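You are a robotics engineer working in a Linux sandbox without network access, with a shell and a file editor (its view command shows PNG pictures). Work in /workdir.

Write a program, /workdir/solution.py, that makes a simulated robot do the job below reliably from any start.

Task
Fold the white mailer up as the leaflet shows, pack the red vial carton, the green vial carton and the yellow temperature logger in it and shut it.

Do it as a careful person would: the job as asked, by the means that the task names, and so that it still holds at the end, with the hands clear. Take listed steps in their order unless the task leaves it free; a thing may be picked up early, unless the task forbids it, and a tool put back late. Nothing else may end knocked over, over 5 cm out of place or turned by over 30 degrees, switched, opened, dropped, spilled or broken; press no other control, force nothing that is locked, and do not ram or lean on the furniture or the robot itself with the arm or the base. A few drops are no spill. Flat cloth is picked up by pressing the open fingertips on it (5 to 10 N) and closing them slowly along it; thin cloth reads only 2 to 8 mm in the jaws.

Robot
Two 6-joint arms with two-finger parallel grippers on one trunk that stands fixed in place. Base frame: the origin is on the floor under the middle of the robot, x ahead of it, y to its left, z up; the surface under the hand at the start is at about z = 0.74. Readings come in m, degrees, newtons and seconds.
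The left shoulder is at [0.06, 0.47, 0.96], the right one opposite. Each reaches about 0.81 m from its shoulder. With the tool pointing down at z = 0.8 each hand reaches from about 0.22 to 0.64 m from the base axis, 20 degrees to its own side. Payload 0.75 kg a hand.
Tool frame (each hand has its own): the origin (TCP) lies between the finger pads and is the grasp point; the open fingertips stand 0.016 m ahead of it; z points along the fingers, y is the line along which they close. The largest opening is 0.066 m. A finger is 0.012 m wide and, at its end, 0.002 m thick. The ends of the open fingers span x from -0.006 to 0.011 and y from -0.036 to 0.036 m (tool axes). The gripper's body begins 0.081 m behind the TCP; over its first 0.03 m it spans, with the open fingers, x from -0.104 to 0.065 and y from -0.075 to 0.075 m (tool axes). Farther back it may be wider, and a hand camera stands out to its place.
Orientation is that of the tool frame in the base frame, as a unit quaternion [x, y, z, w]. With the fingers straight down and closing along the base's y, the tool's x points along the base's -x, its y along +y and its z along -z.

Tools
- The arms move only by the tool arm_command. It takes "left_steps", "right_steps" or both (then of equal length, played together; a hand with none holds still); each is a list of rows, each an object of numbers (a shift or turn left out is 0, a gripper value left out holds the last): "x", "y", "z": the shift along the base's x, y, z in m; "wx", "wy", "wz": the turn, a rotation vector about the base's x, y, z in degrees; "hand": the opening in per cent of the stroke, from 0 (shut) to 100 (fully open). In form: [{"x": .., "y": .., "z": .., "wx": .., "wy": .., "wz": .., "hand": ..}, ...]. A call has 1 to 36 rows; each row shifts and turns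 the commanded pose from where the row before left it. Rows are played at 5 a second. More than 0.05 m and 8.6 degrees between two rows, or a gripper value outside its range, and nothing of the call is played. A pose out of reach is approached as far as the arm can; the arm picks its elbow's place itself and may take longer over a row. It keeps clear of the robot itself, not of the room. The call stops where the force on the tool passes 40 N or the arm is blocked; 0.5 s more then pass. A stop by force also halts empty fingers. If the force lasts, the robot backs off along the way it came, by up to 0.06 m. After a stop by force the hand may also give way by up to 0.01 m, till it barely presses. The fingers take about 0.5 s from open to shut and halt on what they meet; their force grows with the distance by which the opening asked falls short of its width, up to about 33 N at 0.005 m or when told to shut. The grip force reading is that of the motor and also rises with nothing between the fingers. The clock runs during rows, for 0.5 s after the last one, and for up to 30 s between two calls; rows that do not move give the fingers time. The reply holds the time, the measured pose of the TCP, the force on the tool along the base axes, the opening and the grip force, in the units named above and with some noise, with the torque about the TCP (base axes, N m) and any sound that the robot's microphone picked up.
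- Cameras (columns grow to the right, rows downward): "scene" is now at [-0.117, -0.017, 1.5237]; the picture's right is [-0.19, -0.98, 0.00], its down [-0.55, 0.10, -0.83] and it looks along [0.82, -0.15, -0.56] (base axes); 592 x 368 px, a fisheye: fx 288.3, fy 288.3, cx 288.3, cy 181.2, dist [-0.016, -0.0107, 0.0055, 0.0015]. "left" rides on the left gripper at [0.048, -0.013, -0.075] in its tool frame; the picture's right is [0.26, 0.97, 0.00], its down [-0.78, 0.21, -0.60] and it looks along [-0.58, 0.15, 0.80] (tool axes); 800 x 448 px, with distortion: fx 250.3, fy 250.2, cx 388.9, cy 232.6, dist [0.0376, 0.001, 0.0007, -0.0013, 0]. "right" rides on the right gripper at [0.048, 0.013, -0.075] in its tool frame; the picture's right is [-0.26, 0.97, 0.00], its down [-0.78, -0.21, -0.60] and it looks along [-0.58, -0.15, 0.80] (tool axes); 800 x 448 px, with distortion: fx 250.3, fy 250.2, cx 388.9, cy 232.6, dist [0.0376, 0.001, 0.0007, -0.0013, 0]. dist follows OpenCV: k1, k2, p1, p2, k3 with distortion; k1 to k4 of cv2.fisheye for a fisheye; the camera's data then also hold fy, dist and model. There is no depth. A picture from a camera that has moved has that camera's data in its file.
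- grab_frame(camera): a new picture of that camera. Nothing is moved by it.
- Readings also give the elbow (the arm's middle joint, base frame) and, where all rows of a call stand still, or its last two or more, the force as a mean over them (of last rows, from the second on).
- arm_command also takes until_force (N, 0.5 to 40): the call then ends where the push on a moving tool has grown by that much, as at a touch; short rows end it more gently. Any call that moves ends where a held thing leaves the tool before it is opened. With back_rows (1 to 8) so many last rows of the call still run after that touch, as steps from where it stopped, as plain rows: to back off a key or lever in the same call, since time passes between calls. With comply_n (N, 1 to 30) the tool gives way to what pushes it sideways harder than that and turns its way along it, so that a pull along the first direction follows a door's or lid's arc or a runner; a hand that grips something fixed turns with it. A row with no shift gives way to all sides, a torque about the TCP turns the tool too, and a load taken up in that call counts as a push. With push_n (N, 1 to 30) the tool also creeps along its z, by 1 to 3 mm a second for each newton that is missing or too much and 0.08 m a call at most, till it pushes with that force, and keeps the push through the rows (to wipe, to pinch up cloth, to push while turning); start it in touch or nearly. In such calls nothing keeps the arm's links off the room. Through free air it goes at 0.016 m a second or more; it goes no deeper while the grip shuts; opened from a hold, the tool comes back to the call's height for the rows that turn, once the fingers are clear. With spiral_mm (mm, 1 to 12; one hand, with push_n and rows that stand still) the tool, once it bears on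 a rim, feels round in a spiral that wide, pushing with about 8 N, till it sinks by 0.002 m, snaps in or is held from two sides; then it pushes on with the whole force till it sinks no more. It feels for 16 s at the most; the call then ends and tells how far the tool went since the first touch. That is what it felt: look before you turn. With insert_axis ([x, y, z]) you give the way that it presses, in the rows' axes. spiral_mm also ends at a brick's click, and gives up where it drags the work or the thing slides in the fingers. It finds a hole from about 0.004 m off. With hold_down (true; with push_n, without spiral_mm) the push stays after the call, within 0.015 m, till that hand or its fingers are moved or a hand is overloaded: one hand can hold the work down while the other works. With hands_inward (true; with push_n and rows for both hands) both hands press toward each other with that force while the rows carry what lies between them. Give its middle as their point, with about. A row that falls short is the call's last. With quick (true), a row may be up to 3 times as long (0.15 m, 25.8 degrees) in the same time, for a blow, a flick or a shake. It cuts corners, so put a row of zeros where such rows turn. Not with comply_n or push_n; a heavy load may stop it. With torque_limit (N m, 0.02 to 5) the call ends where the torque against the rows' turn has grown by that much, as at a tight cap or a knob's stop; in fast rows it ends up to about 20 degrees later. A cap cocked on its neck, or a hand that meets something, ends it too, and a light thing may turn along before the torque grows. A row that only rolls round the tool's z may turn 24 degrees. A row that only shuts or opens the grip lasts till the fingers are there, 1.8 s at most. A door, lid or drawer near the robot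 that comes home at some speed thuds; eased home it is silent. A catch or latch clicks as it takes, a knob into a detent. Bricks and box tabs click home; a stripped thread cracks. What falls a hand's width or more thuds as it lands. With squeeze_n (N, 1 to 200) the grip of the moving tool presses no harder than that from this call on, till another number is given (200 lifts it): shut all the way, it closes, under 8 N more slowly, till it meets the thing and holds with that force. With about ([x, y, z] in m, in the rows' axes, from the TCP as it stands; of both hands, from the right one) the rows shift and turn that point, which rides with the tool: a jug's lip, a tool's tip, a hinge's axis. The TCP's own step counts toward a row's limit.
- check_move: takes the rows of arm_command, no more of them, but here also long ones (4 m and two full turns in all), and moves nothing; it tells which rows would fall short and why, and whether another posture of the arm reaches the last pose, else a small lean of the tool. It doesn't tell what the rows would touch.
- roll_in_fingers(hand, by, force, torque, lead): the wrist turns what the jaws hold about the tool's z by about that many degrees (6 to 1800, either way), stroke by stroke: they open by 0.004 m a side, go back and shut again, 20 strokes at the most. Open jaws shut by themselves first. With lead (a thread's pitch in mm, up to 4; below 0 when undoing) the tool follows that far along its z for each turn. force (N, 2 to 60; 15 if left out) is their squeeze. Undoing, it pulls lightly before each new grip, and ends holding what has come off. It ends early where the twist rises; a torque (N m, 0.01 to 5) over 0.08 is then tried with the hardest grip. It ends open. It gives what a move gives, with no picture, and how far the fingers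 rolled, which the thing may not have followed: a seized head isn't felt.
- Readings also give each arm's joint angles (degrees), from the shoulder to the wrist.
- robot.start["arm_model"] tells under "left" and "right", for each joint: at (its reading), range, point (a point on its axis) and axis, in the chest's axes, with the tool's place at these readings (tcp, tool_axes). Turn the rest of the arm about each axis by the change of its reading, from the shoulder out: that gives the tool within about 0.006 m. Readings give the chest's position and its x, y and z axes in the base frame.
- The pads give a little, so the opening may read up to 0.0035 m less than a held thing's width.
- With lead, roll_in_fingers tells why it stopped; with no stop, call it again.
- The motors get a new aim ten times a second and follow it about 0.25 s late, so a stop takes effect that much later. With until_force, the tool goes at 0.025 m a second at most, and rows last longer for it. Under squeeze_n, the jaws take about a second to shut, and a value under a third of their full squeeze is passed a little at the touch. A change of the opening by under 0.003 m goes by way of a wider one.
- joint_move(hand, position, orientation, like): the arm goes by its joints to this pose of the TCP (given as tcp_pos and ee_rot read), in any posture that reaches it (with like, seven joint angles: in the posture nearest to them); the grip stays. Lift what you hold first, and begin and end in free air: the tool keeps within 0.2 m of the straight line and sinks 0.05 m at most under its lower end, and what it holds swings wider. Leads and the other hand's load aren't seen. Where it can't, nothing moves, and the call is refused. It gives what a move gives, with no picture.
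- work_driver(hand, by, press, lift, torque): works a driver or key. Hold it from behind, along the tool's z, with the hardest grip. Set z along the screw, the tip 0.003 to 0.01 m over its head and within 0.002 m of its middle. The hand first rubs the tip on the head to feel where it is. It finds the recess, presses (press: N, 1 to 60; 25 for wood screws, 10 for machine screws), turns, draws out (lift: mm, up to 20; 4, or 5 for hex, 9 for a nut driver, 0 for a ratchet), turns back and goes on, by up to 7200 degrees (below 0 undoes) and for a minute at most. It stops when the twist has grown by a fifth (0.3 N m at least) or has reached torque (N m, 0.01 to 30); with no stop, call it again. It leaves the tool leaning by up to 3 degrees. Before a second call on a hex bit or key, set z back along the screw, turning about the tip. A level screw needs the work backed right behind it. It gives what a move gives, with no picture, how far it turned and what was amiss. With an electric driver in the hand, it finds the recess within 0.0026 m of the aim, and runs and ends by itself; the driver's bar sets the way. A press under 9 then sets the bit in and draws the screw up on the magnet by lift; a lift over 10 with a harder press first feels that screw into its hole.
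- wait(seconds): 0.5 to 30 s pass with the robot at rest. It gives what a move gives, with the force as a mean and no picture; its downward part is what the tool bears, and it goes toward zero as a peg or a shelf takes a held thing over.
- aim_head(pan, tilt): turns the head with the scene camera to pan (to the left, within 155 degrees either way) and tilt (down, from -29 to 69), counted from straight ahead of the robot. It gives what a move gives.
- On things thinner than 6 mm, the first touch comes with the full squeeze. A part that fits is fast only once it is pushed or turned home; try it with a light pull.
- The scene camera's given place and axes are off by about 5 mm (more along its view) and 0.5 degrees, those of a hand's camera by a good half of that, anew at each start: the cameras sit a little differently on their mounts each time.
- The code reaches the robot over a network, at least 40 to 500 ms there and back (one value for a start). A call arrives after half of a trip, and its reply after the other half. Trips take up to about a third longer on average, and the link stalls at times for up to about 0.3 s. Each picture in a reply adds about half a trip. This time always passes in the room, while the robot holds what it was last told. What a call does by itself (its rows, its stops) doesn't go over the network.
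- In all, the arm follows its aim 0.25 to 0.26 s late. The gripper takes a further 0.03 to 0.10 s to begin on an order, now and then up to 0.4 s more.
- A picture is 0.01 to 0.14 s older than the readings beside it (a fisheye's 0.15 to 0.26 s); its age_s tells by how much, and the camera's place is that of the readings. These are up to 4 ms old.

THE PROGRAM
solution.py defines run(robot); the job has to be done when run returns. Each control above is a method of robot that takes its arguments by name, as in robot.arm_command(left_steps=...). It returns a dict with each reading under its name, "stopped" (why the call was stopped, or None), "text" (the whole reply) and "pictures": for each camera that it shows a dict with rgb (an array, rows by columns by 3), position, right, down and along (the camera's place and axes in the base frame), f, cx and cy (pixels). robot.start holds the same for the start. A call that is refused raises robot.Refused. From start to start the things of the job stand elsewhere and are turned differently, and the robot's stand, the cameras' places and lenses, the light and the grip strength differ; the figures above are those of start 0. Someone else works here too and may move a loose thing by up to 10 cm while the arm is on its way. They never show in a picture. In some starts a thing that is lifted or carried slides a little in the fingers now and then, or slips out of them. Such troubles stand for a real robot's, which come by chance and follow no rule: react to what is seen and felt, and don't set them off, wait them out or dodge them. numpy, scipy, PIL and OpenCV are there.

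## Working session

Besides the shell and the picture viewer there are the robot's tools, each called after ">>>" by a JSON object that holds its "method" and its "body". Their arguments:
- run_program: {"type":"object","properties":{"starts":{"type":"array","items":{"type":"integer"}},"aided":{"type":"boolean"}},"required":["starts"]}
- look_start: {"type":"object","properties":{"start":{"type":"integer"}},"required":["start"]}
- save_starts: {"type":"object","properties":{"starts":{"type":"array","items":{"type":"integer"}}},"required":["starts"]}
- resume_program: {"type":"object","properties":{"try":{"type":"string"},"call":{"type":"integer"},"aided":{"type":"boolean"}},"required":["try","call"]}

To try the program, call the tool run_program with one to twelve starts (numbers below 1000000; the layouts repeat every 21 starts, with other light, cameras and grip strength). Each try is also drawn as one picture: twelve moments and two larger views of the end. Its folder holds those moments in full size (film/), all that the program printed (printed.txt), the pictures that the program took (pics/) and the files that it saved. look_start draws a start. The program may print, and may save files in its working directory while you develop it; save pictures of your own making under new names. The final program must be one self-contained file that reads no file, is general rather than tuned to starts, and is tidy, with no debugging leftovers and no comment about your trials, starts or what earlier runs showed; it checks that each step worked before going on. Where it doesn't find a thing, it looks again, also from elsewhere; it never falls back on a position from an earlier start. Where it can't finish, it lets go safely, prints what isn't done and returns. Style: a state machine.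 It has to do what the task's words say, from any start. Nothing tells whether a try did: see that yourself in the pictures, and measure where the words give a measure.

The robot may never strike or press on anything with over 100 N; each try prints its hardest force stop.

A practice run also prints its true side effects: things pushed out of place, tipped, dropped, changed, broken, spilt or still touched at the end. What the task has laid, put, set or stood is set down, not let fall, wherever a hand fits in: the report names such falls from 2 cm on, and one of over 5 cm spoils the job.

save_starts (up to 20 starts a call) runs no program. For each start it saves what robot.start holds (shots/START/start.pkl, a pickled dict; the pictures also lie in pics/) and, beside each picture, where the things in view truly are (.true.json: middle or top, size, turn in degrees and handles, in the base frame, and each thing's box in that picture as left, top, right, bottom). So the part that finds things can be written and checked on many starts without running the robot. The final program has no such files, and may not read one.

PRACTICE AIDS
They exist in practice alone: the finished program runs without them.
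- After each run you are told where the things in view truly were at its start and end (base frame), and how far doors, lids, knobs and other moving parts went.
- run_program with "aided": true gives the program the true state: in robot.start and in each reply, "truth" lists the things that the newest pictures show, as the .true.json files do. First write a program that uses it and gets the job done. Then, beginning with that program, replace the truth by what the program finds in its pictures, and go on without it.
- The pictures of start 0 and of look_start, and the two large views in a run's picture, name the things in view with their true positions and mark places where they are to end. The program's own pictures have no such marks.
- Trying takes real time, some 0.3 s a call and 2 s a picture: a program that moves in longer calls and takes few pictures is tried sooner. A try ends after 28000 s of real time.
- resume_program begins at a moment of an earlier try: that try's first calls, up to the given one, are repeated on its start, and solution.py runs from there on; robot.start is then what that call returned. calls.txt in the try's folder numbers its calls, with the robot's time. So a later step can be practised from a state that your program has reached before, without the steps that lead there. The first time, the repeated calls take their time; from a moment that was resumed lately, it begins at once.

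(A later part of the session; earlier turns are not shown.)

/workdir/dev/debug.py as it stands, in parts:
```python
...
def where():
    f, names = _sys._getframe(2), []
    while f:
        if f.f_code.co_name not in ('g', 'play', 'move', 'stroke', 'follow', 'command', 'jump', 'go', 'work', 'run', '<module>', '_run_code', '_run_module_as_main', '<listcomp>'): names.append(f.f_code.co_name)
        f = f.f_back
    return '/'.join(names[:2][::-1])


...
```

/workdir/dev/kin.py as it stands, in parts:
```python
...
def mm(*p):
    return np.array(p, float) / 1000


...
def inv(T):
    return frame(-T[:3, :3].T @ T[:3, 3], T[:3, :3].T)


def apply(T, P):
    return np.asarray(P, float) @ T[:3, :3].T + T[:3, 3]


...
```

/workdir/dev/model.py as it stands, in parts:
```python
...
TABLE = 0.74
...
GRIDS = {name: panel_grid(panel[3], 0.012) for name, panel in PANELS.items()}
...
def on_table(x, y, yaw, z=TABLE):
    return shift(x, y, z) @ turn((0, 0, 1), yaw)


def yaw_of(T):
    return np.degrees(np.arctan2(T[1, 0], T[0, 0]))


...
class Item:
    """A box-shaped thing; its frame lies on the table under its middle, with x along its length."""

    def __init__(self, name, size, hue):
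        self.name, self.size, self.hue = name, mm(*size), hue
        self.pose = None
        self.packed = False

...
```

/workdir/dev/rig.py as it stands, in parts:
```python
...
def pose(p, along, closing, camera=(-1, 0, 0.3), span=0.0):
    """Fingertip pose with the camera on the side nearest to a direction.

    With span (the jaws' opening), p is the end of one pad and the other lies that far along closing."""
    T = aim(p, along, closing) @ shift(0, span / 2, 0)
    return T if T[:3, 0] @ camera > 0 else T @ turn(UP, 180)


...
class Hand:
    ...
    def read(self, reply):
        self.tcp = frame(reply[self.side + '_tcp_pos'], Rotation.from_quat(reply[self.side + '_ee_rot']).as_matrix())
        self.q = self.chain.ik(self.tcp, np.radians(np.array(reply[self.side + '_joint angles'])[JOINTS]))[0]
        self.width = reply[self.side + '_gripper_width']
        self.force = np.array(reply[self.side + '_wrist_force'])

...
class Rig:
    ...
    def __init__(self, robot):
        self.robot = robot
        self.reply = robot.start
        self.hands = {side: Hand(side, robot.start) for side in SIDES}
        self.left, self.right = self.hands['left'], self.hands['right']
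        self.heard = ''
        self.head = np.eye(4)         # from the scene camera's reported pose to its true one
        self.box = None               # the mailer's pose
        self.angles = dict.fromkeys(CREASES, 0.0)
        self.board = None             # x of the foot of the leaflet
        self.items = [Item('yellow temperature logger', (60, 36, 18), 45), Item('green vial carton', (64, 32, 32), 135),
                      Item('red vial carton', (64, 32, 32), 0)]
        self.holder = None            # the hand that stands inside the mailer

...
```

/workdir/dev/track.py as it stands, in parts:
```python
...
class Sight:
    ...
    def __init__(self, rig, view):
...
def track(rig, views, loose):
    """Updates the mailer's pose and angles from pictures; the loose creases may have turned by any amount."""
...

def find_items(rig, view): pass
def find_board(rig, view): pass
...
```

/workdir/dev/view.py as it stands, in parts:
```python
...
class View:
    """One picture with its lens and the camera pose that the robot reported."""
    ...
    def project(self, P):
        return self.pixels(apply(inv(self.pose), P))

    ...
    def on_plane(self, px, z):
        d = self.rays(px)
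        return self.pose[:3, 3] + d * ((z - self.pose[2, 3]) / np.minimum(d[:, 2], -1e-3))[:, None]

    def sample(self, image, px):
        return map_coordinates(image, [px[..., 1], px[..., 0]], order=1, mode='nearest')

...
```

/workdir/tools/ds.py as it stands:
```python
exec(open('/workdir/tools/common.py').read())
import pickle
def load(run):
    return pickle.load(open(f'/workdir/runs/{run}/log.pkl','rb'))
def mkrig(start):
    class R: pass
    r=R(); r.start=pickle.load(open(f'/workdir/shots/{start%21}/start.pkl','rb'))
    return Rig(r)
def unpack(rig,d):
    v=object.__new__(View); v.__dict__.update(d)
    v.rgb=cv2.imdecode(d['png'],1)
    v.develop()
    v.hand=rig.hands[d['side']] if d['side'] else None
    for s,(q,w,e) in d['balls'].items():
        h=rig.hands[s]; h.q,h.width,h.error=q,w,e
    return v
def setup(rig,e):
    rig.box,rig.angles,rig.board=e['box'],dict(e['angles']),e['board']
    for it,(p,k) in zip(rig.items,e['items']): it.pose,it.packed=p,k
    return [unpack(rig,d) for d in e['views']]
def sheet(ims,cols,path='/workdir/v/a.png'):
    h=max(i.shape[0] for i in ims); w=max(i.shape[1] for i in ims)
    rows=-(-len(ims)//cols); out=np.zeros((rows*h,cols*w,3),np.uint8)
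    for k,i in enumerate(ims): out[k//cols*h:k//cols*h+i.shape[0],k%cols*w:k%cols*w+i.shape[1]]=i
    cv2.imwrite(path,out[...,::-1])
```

View /workdir/v/a.png

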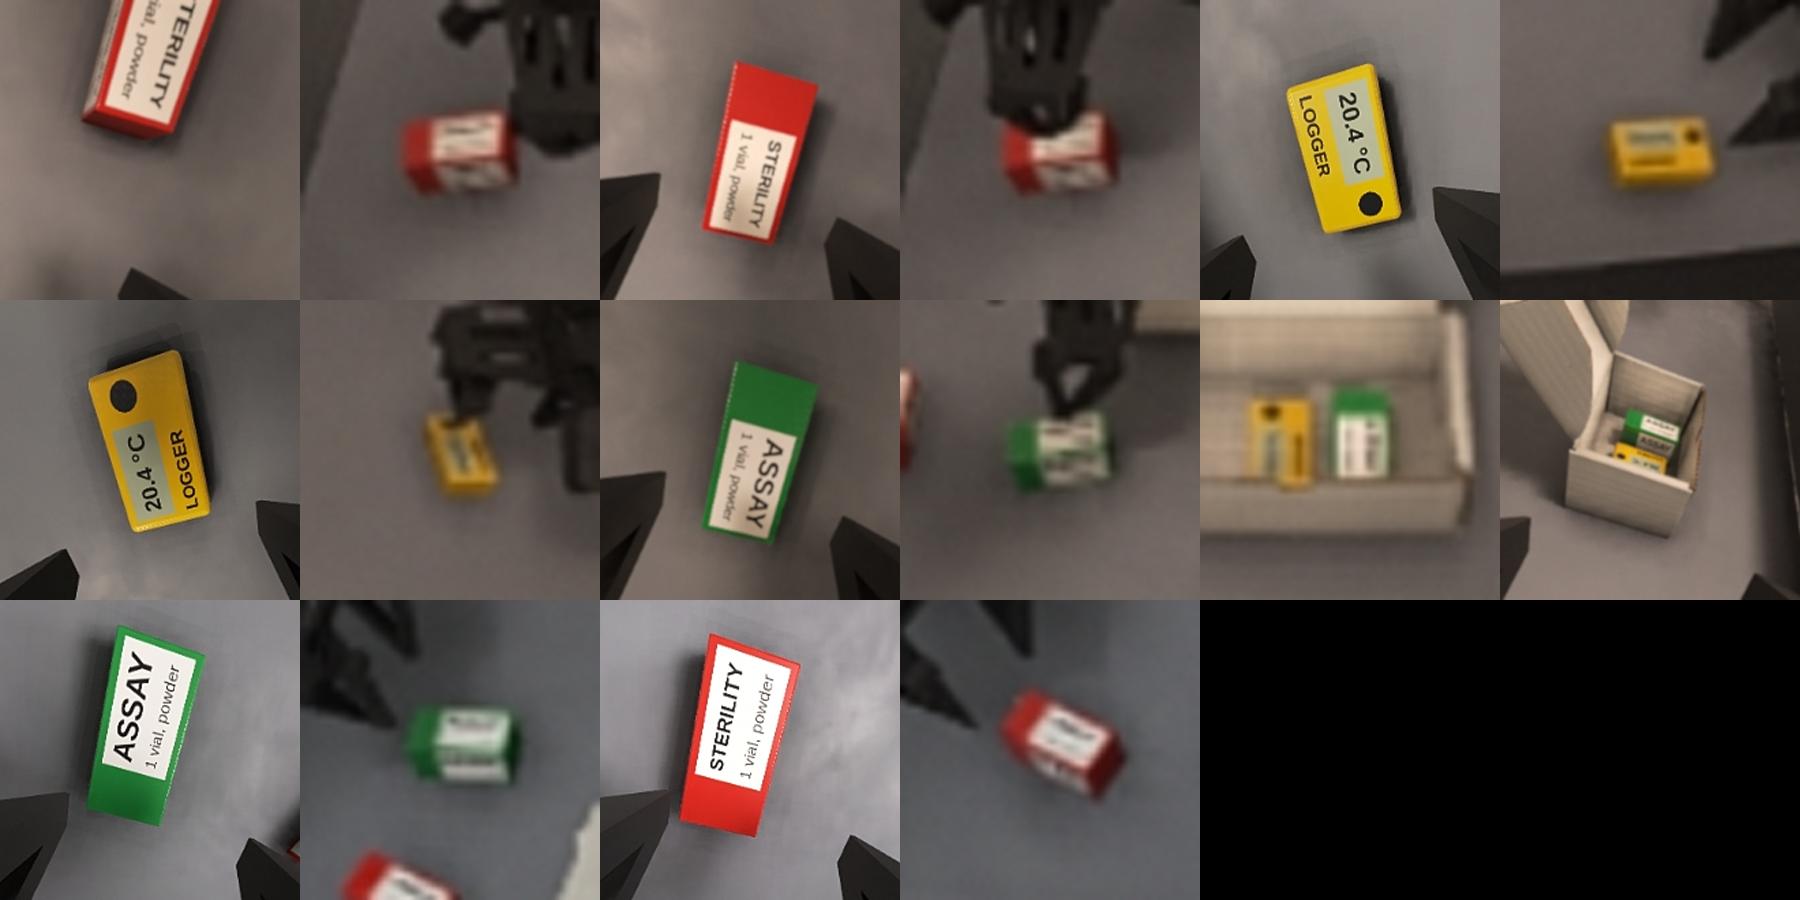

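```bash
cd /workdir && python3 - <<'E'
s=open('dev/track.py').read()
s=s[:s.index('def find_items')]+'''
# ---------------------------------------------------------------- finding the other things

def find_board(view, box):
    """How far ahead the leaflet's board stands on the table; the flat blank lies at box."""
    x, y = np.arange(0.4, 0.95, 0.003), np.arange(-0.3, 0.21, 0.02)
    points = np.stack(np.meshgrid(x, y, TABLE), -1)[:, :, 0]
    light = view.sample(view.light, view.project(points))
    blank = cKDTree(apply(box, np.vstack(list(GRIDS.values())))).query(points)[0] < 0.02
    white = light > np.median(light[(points[..., 0] < 0.58) & ~blank]) + 0.3
    feet = [x[i] for row, covered in zip(white, blank) for i in np.flatnonzero(row[1:] & ~row[:-1])
            if not covered[i] and not covered[i:].any() and row[i + 1:i + 8].mean() > 0.6 and row[i:i + 60].mean() > 0.5
            and not row[max(0, i - 12):i].any() and x[i] < 0.75]
    return np.percentile(feet, 20) if len(feet) > 3 else 0.6


def coloured(view, item):
    """The pixels of the largest patch on the table that has a thing's colour, and of its neighbours."""
    rgb = view.rgb / np.median(view.rgb[::4, ::4] / (view.rgb[::4, ::4].mean(2, keepdims=True) + 1), (0, 1))
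    hue, saturation, value = cv2.split(cv2.cvtColor(np.float32(rgb), cv2.COLOR_RGB2HSV))
    mask = np.uint8((np.abs((hue - item.hue + 180) % 360 - 180) < item.spread) & (saturation > item.vivid) & (saturation * value > 18))
    _, labels, stats, middles = cv2.connectedComponentsWithStats(mask)
    places = view.on_plane(middles, TABLE + 0.02)
    pixel = np.linalg.norm(places - view.pose[:3, 3], axis=1) / view.focal[0]
    area = stats[:, cv2.CC_STAT_AREA] * pixel ** 2 * ((places[:, :2] > (0.08, -0.65)) & (places[:, :2] < (0.75, 0.52))).all(1)
    area[0] = 0
    best = np.argmax(area)
    if area[best] < 1.5e-4:
        return None
    near = (np.linalg.norm(places - places[best], axis=1) < 0.065) & (area > 2e-5)
    return np.argwhere(near[labels])[:, ::-1].astype(float)


def fit_item(item, views, z=TABLE):
    """The pose at which a thing's outline fits its colour in the pictures, and the share of it that does; or None."""
    angles = np.radians(np.arange(0, 360, 15))
    ways = np.array([np.cos(angles), np.sin(angles)])
    seen = [(view, px) for view in views if (px := coloured(view, item)) is not None]
    if not seen:
        return None
    corners = np.stack(np.meshgrid((-0.5, 0.5), (-0.5, 0.5), (0, 1)), -1).reshape(-1, 3) * item.size
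    view, px = seen[0]
    best = np.r_[view.on_plane(px.mean(0), z + 0.7 * item.size[2])[0, :2], 0]
    for far, swing in ((0.036, 1.6), (0.008, 0.25), (0.002, 0.06)):
        steps = np.linspace(-1, 1, 15)
        trials = best + np.stack(np.meshgrid(far * steps, far * steps, swing * steps), -1).reshape(-1, 3)
        flat = trials[:, :1] + 1j * trials[:, 1:2] + np.exp(1j * trials[:, 2:]) * (corners[:, 0] + 1j * corners[:, 1])
        points = np.stack([flat.real, flat.imag, 0 * flat.real + z + corners[:, 2]], -1)
        misses = []
        for view, px in seen:
            pixel = np.linalg.norm(np.r_[best[:2], z] - view.pose[:3, 3]) / view.focal[0]
            misses.append(((view.project(points) @ ways).max(1) - (px @ ways).max(0) - 0.4) * pixel / (0.001 + pixel / 2 + far / 10))
        misses = np.hstack(misses)         # positive where some of the thing may be hidden
        k = np.argmin(np.where(misses > 0, np.log1p(misses ** 2), 2 * np.hypot(1, misses) - 2).sum(1))
        best = trials[k]
    return on_table(*best[:2], np.degrees(best[2]), z), (np.abs(misses[k, :len(angles)]) < 1.5).mean()


def find_items(rig, view): pass
def sight_item(rig, item, hand): pass
'''
open('dev/track.py','w').write(s)
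s=open('dev/model.py').read()
s=s.replace('''    def __init__(self, name, size, hue):
        self.name, self.size, self.hue = name, mm(*size), hue
''','''    def __init__(self, name, size, hue, spread, vivid):
        self.name, self.size = name, mm(*size)
        self.hue, self.spread, self.vivid = hue, spread, vivid
''')
open('dev/model.py','w').write(s)
s=open('dev/rig.py').read()
s=s.replace('''[Item('yellow temperature logger', (60, 36, 18), 45), Item('green vial carton', (64, 32, 32), 135),
                      Item('red vial carton', (64, 32, 32), 0)]''','''[Item('yellow temperature logger', (60, 36, 18), 48, 13, 0.55),
                      Item('green vial carton', (64, 32, 32), 135, 30, 0.25),
                      Item('red vial carton', (64, 32, 32), 0, 15, 0.36)]''')
open('dev/rig.py','w').write(s)
E
cat > tools/ti.py <<'E'
exec(open('/workdir/tools/ds.py').read())
def err(r,t):
    if r is None: return 'None'
    d=inv(on_table(*t['centre'][:2],t['yaw']))@r[0]
    return '%.0f,%.0f,%.0f q%.1f'%(*d[:2,3]*1e3,(yaw_of(d)+90)%180-90,r[1])
if 'shots' in sys.argv:
  for s in range(21):
    rig=mkrig(s); v=View(rig.reply['pictures']['scene']); T={t['name']:t for t in json.load(open(f'shots/{s}/pics/000_scene.true.json'))}
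    M=T['white mailer']
    print(s,'board %.3f'%find_board(v,on_table(*M['centre'][:2],M['yaw']+90)),[err(fit_item(it,[v]),T[it.name]) if it.name in T else fit_item(it,[v]) is None for it in rig.items])
else:
  for run in sys.argv[1].split(','):
    D=load(run); rig=mkrig(int(run.split('start')[1]))
    for i,e in enumerate(D['log']):
        vs=setup(rig,e)
        if e['kind']=='item':
            it=[k for k in rig.items if k.name==e['item']][0]; print(i,'item',it.name[:5],[err(fit_item(it,[v]),e['truth'][it.name]) for v in vs])
        elif e['kind']=='items' or len(vs)==3:
            print(i,e['state'],[err(fit_item(it,vs,TABLE+0.003*it.packed),e['truth'][it.name]) for it in rig.items],[err(fit_item(it,vs[:1],TABLE+0.003*it.packed),e['truth'][it.name]) for it in rig.items], find_board(vs[0],e['true'][0]) if i==0 else '',e['truth'].get('leaflet') if i==0 else '')
E
python3 tools/ti.py shots; python3 tools/ti.py 082_start1,082_start0
```

```text
0 survey ['4,4,1 q0.6', '-34,17,-57 q0.3', '2,0,-9 q0.8'] ['4,4,1 q0.6', '-34,17,-57 q0.3', '2,0,-9 q0.8'] 0.6400000000000002 None
1 lay out ['1,-1,-6 q0.6', '4,-2,2 q0.5', '2,0,0 q0.8'] ['4,4,1 q0.6', '-36,15,-50 q0.5', '3,-1,-9 q0.8']  
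2 item red v ['15,18,-81 q0.5', '5,1,-3 q0.8']
3 item red v ['4,2,1 q1.0', '5,-0,-5 q0.8']
4 item yello ['3,-2,0 q0.8', '5,5,1 q0.7']
5 clear table ['6,-6,-6 q0.7', '3,-5,-5 q0.5', '-49,-21,22 q0.4'] ['6,-6,-6 q0.7', '-37,15,-50 q0.5', '-49,-21,22 q0.4']  
9 back wall ['9,-5,-9 q0.6', '-1,-3,-1 q0.3', '-48,-20,22 q0.4'] ['9,-5,-9 q0.6', '-36,15,-50 q0.5', '-48,-20,22 q0.4']  
10 lid back ['7,-5,-8 q0.7', '1,-5,-4 q0.4', '3,-3,1 q0.5'] ['7,-5,-8 q0.7', '-34,17,-57 q0.3', '3,-3,1 q0.5']  
12 lid back ['8,-5,-8 q0.7', '4,3,4 q0.5', '3,-3,1 q0.5'] ['8,-5,-8 q0.7', '-34,17,-57 q0.3', '3,-3,1 q0.5']  
16 front wall ['7,-5,-8 q0.7', '5,3,5 q0.5', '4,-2,1 q0.5'] ['7,-5,-8 q0.7', '-40,12,-34 q0.5', '4,-2,1 q0.5']  
17 left ears ['-0,-3,-5 q0.7', '4,2,5 q0.5', '4,-2,2 q0.5'] ['-0,-3,-5 q0.7', '-37,14,-48 q0.4', '4,-2,2 q0.5']  
21 right ears ['7,-5,-6 q0.8', '-27,-16,72 q0.3', '3,2,10 q0.5'] ['7,-5,-6 q0.8', '-40,12,-34 q0.5', '3,2,10 q0.5']  
25 right side ['-0,-3,-5 q0.7', '-42,14,-34 q0.5', '-10,16,71 q0.5'] ['-0,-3,-5 q0.7', '-34,17,-57 q0.3', '3,2,11 q0.5']  
30 left side ['6,-6,-7 q0.7', '-35,18,-56 q0.5', '3,9,29 q0.5'] ['6,-6,-7 q0.7', '-34,17,-57 q0.5', '3,9,29 q0.5']  
35 right wing ['9,-5,-9 q0.6', '-34,16,-56 q0.4', '19,8,12 q0.5'] ['9,-5,-9 q0.6', '-31,18,-57 q0.4', '19,8,12 q0.5']  
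39 left wing ['8,-5,-8 q0.6', '-40,12,-34 q0.5', '-33,-30,50 q0.1'] ['8,-5,-8 q0.6', '-40,12,-34 q0.5', '2,9,29 q0.6']  
42 logger ['1,-2,-5 q0.8', '-40,12,-34 q0.5', '-33,-13,-33 q0.1'] ['1,-2,-5 q0.8', '-40,12,-34 q0.5', '3,2,9 q0.5']  
43 item yello ['-1,-2,0 q1.0', '7,-5,-8 q0.7']
44 logger ['-2,2,-24 q0.4', '-40,12,-34 q0.5', '-28,-13,-32 q0.1'] ['-4,-0,-12 q0.5', '-40,12,-34 q0.5', '2,9,29 q0.6']  
45 item green ['2,2,-0 q1.0', '-35,17,-61 q0.4']
46 green ['-3,-5,4 q0.5', '1,3,0 q0.5', '-36,-22,38 q0.3'] ['-4,-4,0 q0.5', '-68,5,1 q0.5', '3,2,10 q0.5']  
47 item red v ['0,-2,0 q1.0', '3,1,9 q0.5']
48 red ['-3,-5,4 q0.5', '1,3,-0 q0.5', '2,2,-1 q1.0'] ['-3,-1,-9 q0.5', '-67,9,-11 q0.5', '4,3,-2 q1.0']  
51 shut ['None', 'None', '2,2,-1 q0.9'] ['None', 'None', '4,3,-2 q0.9']  
0 survey ['9,-3,38 q0.5', '3,4,-9 q0.8', '0,8,-3 q1.0'] ['9,-3,38 q0.5', '3,4,-9 q0.8', '0,8,-3 q1.0'] 0.6190000000000002 None
1 lay out ['8,3,7 q0.4', '3,6,-2 q0.8', '0,9,-1 q1.0'] ['10,-5,38 q0.4', '4,3,-9 q0.8', '-0,8,-1 q1.0']  
2 item green ['4,6,-1 q1.0', '3,6,-3 q0.8']
3 item red v ['0,7,-1 q1.0', '0,9,-2 q1.0']
4 clear table ['8,3,9 q0.4', '-6,14,-18 q0.5', '-79,-1,1 q0.5'] ['9,-3,38 q0.5', '-9,1,10 q0.5', '-79,-1,1 q0.5']  
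8 back wall ['9,2,-1 q0.4', '-0,20,-52 q0.4', '-79,-1,1 q0.5'] ['9,-4,38 q0.5', '-9,0,10 q0.5', '-79,-1,1 q0.5']  
9 lid back ['9,2,2 q0.4', '-4,9,-3 q0.3', '-9,1,11 q0.5'] ['10,-3,38 q0.5', '-11,2,9 q0.5', '-9,1,11 q0.5']  
11 lid back ['9,2,3 q0.4', '7,10,3 q0.1', '-8,2,11 q0.5'] ['10,-5,38 q0.4', '-12,7,-3 q0.5', '-8,2,11 q0.5']  
15 front wall ['9,3,3 q0.4', '2,10,4 q0.2', '-8,-0,13 q0.6'] ['9,-3,38 q0.5', '-10,2,9 q0.5', '-8,-0,13 q0.6']  Traceback (most recent call last):
  File "/workdir/tools/ti.py", line 8, in <module>
    rig=mkrig(s); v=View(rig.reply['pictures']['scene']); T={t['name']:t for t in json.load(open(f'shots/{s}/pics/000_scene.true.json'))}
                                                             ~^^^^^^^^
TypeError: string indices must be integers, not 'str'
```

```bash
cd /workdir && python3 - <<'E'
s=open('dev/track.py').read()
a,b=s.index('def coloured'),s.index('def find_items')
s=s[:a]+'''def coloured(view, item):
    """The pixels of a thing (the thickest patch of its colour on the table, and its label) and their place; or None."""
    coarse = view.rgb[::4, ::4]
    rgb = view.rgb / np.median(coarse / (coarse.mean(2, keepdims=True) + 1), (0, 1))
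    hue, saturation, value = cv2.split(cv2.cvtColor(np.float32(rgb), cv2.COLOR_RGB2HSV))
    mask = (np.abs((hue - item.hue + 180) % 360 - 180) < item.spread) & (saturation > item.vivid) & (saturation * value > 18)
    px = np.argwhere(mask)[:, ::-1]
    if len(px) < 12:
        return None
    places = view.on_plane(px, TABLE + 0.02)
    pixel = np.linalg.norm(places - view.pose[:3, 3], axis=1) / view.focal[0]
    depth = (cv2.distanceTransform(np.uint8(mask), cv2.DIST_L2, 3)[mask] - 0.6) * pixel
    depth *= ((places[:, :2] > (0.08, -0.65)) & (places[:, :2] < (0.75, 0.52))).all(1)
    k = np.argmax(depth)
    if depth[k] < 0.003:
        return None
    near = np.zeros_like(mask)
    near[mask] = np.linalg.norm(places - places[k], axis=1) < 0.085
    reach = int(0.07 / pixel[k])
    around = view.light[max(0, px[k, 1] - reach):px[k, 1] + reach, max(0, px[k, 0] - reach):px[k, 0] + reach]
    for pixels in (near | (view.light > np.percentile(around, 60) + 0.3), near):
        labels = cv2.connectedComponents(cv2.dilate(np.uint8(pixels), np.ones((3, 3))))[1]
        found = np.argwhere(pixels & (labels == labels[px[k, 1], px[k, 0]]))[:, ::-1].astype(float)
        places = view.on_plane(found, TABLE + 0.02)
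        if np.linalg.norm(places - places.mean(0), axis=1).max() < 0.07:
            break
    return found, places.mean(0)


def fit_item(item, view, patch, z=TABLE):
    """The pose at which a thing's outline fits its patch in a picture, and the share of the outline that does."""
    angles = np.radians(np.arange(0, 360, 15))
    ways = np.array([np.cos(angles), np.sin(angles)])
    corners = np.stack(np.meshgrid((-0.5, 0.5), (-0.5, 0.5), (0, 1)), -1).reshape(-1, 3) * item.size
    px, middle = patch
    best, pixel = np.r_[middle[:2], 0], np.linalg.norm(middle - view.pose[:3, 3]) / view.focal[0]
    for far, swing in ((0.036, 1.6), (0.008, 0.25), (0.002, 0.06)):
        steps = np.linspace(-1, 1, 15)
        trials = best + np.stack(np.meshgrid(far * steps, far * steps, swing * steps), -1).reshape(-1, 3)
        flat = trials[:, :1] + 1j * trials[:, 1:2] + np.exp(1j * trials[:, 2:]) * (corners[:, 0] + 1j * corners[:, 1])
        points = np.stack([flat.real, flat.imag, 0 * flat.real + z + corners[:, 2]], -1)
        misses = ((view.project(points) @ ways).max(1) - (px @ ways).max(0) - 0.2) * pixel / (0.001 + pixel / 2 + far / 10)
        k = np.argmin((np.hypot(1, misses) * np.where(misses > 0, 1, 2) - (misses <= 0)).sum(1))     # some may be hidden
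        best = trials[k]
    return on_table(*best[:2], np.degrees(best[2]), z), (np.abs(misses[k]) < 1.5).mean()


'''+s[b:]
open('dev/track.py','w').write(s)
s=open('tools/ti.py').read()
s=s.replace("T={t['name']:t for t in json.load(open(f'shots/{s}/pics/000_scene.true.json'))}","T=json.load(open(f'shots/{s}/pics/000_scene.true.json')); T={t['name']:t for t in (T if isinstance(T,list) else T['things'])}")
s=s.replace("def err(","""_fi=fit_item
def fit_item(it,vs,z=TABLE):
    p=coloured(vs[0],it)
    return p and _fi(it,vs[0],p,z)
def err(""").replace("[err(fit_item(it,vs,TABLE+0.003*it.packed),e['truth'][it.name]) for it in rig.items],[err(fit_item(it,vs[:1],TABLE+0.003*it.packed),e['truth'][it.name]) for it in rig.items]","*[[err(fit_item(it,[v],TABLE+0.003*it.packed),e['truth'][it.name]) for it in rig.items] for v in vs]")
open('tools/ti.py','w').write(s)
E
python3 tools/ti.py shots; python3 tools/ti.py 082_start1,082_start0 | tr -d "'"
```

```text
0 board 0.631 ['-5,17,5 q0.5', '-6,10,-2 q0.8', '-5,7,2 q1.0']
1 board 0.634 ['5,6,3 q0.6', '-2,3,25 q0.6', '3,-3,-0 q0.6']
2 board 0.640 ['9,1,1 q0.5', '0,7,0 q0.8', '-0,6,2 q1.0']
3 board 0.637 ['6,-5,4 q0.6', '3,-6,14 q0.7', '5,-9,-1 q0.8']
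4 board 0.659 ['11,-3,2 q0.5', '6,2,11 q0.8', '4,5,1 q1.0']
5 board 0.649 ['5,-1,51 q0.5', '1,-5,-6 q0.7', '4,-1,0 q0.9']
6 board 0.619 ['1,-7,-1 q0.5', '-7,8,21 q0.7', '-4,-3,-1 q0.9']
7 board 0.667 ['-1,6,3 q0.5', '-3,17,32 q0.7', '-5,2,-1 q1.0']
8 board 0.676 ['16,11,4 q0.7', '5,-14,66 q0.2', '5,17,3 q0.8']
9 board 0.649 ['0,3,6 q0.6', '-8,3,-3 q0.8', '-7,2,-0 q1.0']
10 board 0.607 ['9,-11,-1 q0.5', '-3,-4,5 q0.6', '3,-4,1 q0.9']
11 board 0.628 ['-4,3,7 q0.6', '-7,4,1 q1.0', '-6,24,-21 q0.2']
12 board 0.637 ['7,1,26 q0.3', '-5,10,30 q0.4', '-2,0,4 q1.0']
13 board 0.631 ['3,-2,2 q0.6', '-2,1,-6 q0.7', '-1,4,-8 q0.6']
14 board 0.610 ['-11,-5,1 q0.2', '-14,3,34 q0.5', '-5,-8,1 q0.9']
15 board 0.667 ['8,1,6 q0.6', '3,5,28 q0.7', '3,1,11 q0.7']
16 board 0.637 ['4,-10,2 q0.5', '-8,9,21 q0.7', '-7,-3,0 q1.0']
17 board 0.634 ['-4,5,-0 q0.6', '-18,1,0 q1.0', '-15,7,-0 q1.0']
18 board 0.619 ['-0,-10,5 q0.3', '-1,-13,-0 q1.0', '-8,-7,-4 q0.4']
19 board 0.618 ['-3,-2,2 q0.5', '-3,6,36 q0.5', '0,1,1 q0.9']
20 board 0.653 ['6,12,6 q0.7', '-2,2,-2 q0.9', '1,7,2 q0.2']
0 survey [3,2,1 q0.5, -0,7,18 q0.6, 2,2,-3 q0.8] 0.6400000000000002 None
1 lay out [3,2,1 q0.5, 1,3,-1 q0.8, 2,1,-3 q0.8] [5,0,-7 q0.2, -43,-12,10 q0.3, 3,1,0 q1.0] [1,-1,-2 q0.9, 9,-9,-7 q0.2, -2,-3,0 q0.5]  
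2 item red v [21,-2,-71 q0.2, 4,3,2 q0.7]
3 item red v [4,2,1 q1.0, 4,1,-3 q0.8]
4 item yello [2,-2,0 q0.9, 4,2,-0 q0.7]
5 clear table [3,-5,-6 q0.5, 1,3,-1 q0.8, 27,3,20 q0.2] [None, -41,-13,10 q0.2, None] [None, 2,-6,-5 q0.3, None]  
9 back wall [5,-4,-9 q0.4, -1,9,26 q0.7, 22,2,18 q0.1] [None, -46,-11,10 q0.3, None] [None, 6,-9,-7 q0.2, None]  
10 lid back [4,-4,-9 q0.6, -1,10,31 q0.8, -9,6,34 q0.2] [None, -39,12,10 q0.3, None] [None, 1,-6,-5 q0.3, None]  
12 lid back [4,-4,-8 q0.5, -1,10,31 q0.8, -10,5,38 q0.2] [None, -36,13,10 q0.2, None] [None, None, None]  
16 front wall [3,-4,-8 q0.5, -1,10,31 q0.8, -9,6,37 q0.2] [None, -37,14,10 q0.2, None] [None, None, None]  
17 left ears [0,-4,-5 q0.6, -1,10,31 q0.8, -5,1,15 q0.4] [None, -33,42,10 q0.2, None] [None, -79,-15,-10 q0.0, None]  
21 right ears [7,-5,-7 q0.8, -1,10,31 q0.8, -5,2,16 q0.3] [None, -38,39,10 q0.2, None] [None, None, None]  
25 right side [-0,-3,-5 q0.6, -1,10,31 q0.8, -6,2,18 q0.3] [None, -38,36,10 q0.2, None] [None, -58,-3,-15 q0.1, -32,-14,85 q0.0]  
30 left side [3,-4,-5 q0.4, 0,3,-1 q0.8, -0,3,14 q0.4] [None, None, None] [None, -62,-12,-10 q0.1, None]  
35 right wing [5,-4,-9 q0.3, 0,3,-1 q0.7, 13,4,9 q0.3] [None, None, None] [None, -60,-14,-10 q0.1, None]  
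39 left wing [4,-3,-5 q0.4, 1,3,-1 q0.8, 2,-0,6 q0.8] [None, None, -17,-32,-70 q0.2] [None, None, None]  
42 logger [2,-3,-5 q0.8, 0,8,18 q0.5, 1,-1,6 q0.8] [None, None, -10,-36,-70 q0.2] [None, None, None]  
43 item yello [-1,-2,0 q1.0, 3,-3,-6 q0.4]
44 logger [14,-5,-0 q0.1, 1,3,-1 q0.8, 2,-0,6 q0.8] [9,1,-6 q0.2, None, -7,-35,-70 q0.2] [-4,7,-29 q0.5, None, None]  
45 item green [2,2,-0 q1.0, 0,0,-14 q0.5]
46 green [14,-5,-0 q0.1, -29,5,0 q0.1, 1,-1,6 q0.8] [-3,-20,34 q0.3, -0,20,40 q0.6, -12,-36,-70 q0.3] [-5,17,-46 q0.5, -16,-68,-87 q0.1, None]  
47 item red v [-0,-2,-0 q1.0, -5,2,18 q0.3]
48 red [11,-6,1 q0.1, -29,2,1 q0.1, 4,3,-2 q1.0] [-4,-22,35 q0.4, -2,19,40 q0.5, -0,3,-1 q1.0] [-6,17,-45 q0.5, -16,-70,-86 q0.1, 5,-1,8 q0.5]  
51 shut [None, None, 4,3,-2 q0.9] [None, None, -0,3,-1 q0.9] [None, None, 7,0,7 q0.5]  
0 survey [6,-3,22 q0.2, 2,8,-1 q0.7, -0,8,-3 q1.0] 0.6190000000000002 None
1 lay out [8,-6,36 q0.4, 2,7,-1 q0.7, -0,8,-2 q1.0] [7,2,10 q0.5, None, 0,9,-2 q1.0] [-14,-14,-57 q0.2, 8,3,3 q0.2, 9,7,11 q0.4]  
2 item green [4,6,-1 q1.0, 3,8,-1 q0.8]
3 item red v [0,7,-1 q1.0, -0,9,-2 q1.0]
4 clear table [7,-5,38 q0.4, -9,6,1 q1.0, -49,-3,17 q0.2] [9,3,10 q0.6, 21,8,-81 q0.2, None] [-14,-13,-57 q0.2, 30,19,82 q0.0, None]  
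8 back wall [7,-5,38 q0.4, -8,5,1 q1.0, -39,1,17 q0.1] [None, 22,2,-81 q0.2, None] [-19,-16,-58 q0.4, 30,21,82 q0.0, None]  
9 lid back [6,-4,22 q0.2, -10,6,-0 q1.0, 2,-2,33 q0.2] [8,2,9 q0.5, -2,8,-80 q0.2, None] [-18,-15,-58 q0.3, 28,11,83 q0.0, None]  
11 lid back [6,-4,22 q0.2, -10,6,1 q1.0, 3,-1,33 q0.2] [8,2,9 q0.5, -5,12,-82 q0.2, None] [-19,-15,-58 q0.3, None, None]  
15 front wall [6,-3,22 q0.2, -8,6,1 q1.0, 3,-1,37 q0.2] [9,3,10 q0.6, -13,20,-83 q0.2, None] [-18,-15,-58 q0.3, None, None]  
```

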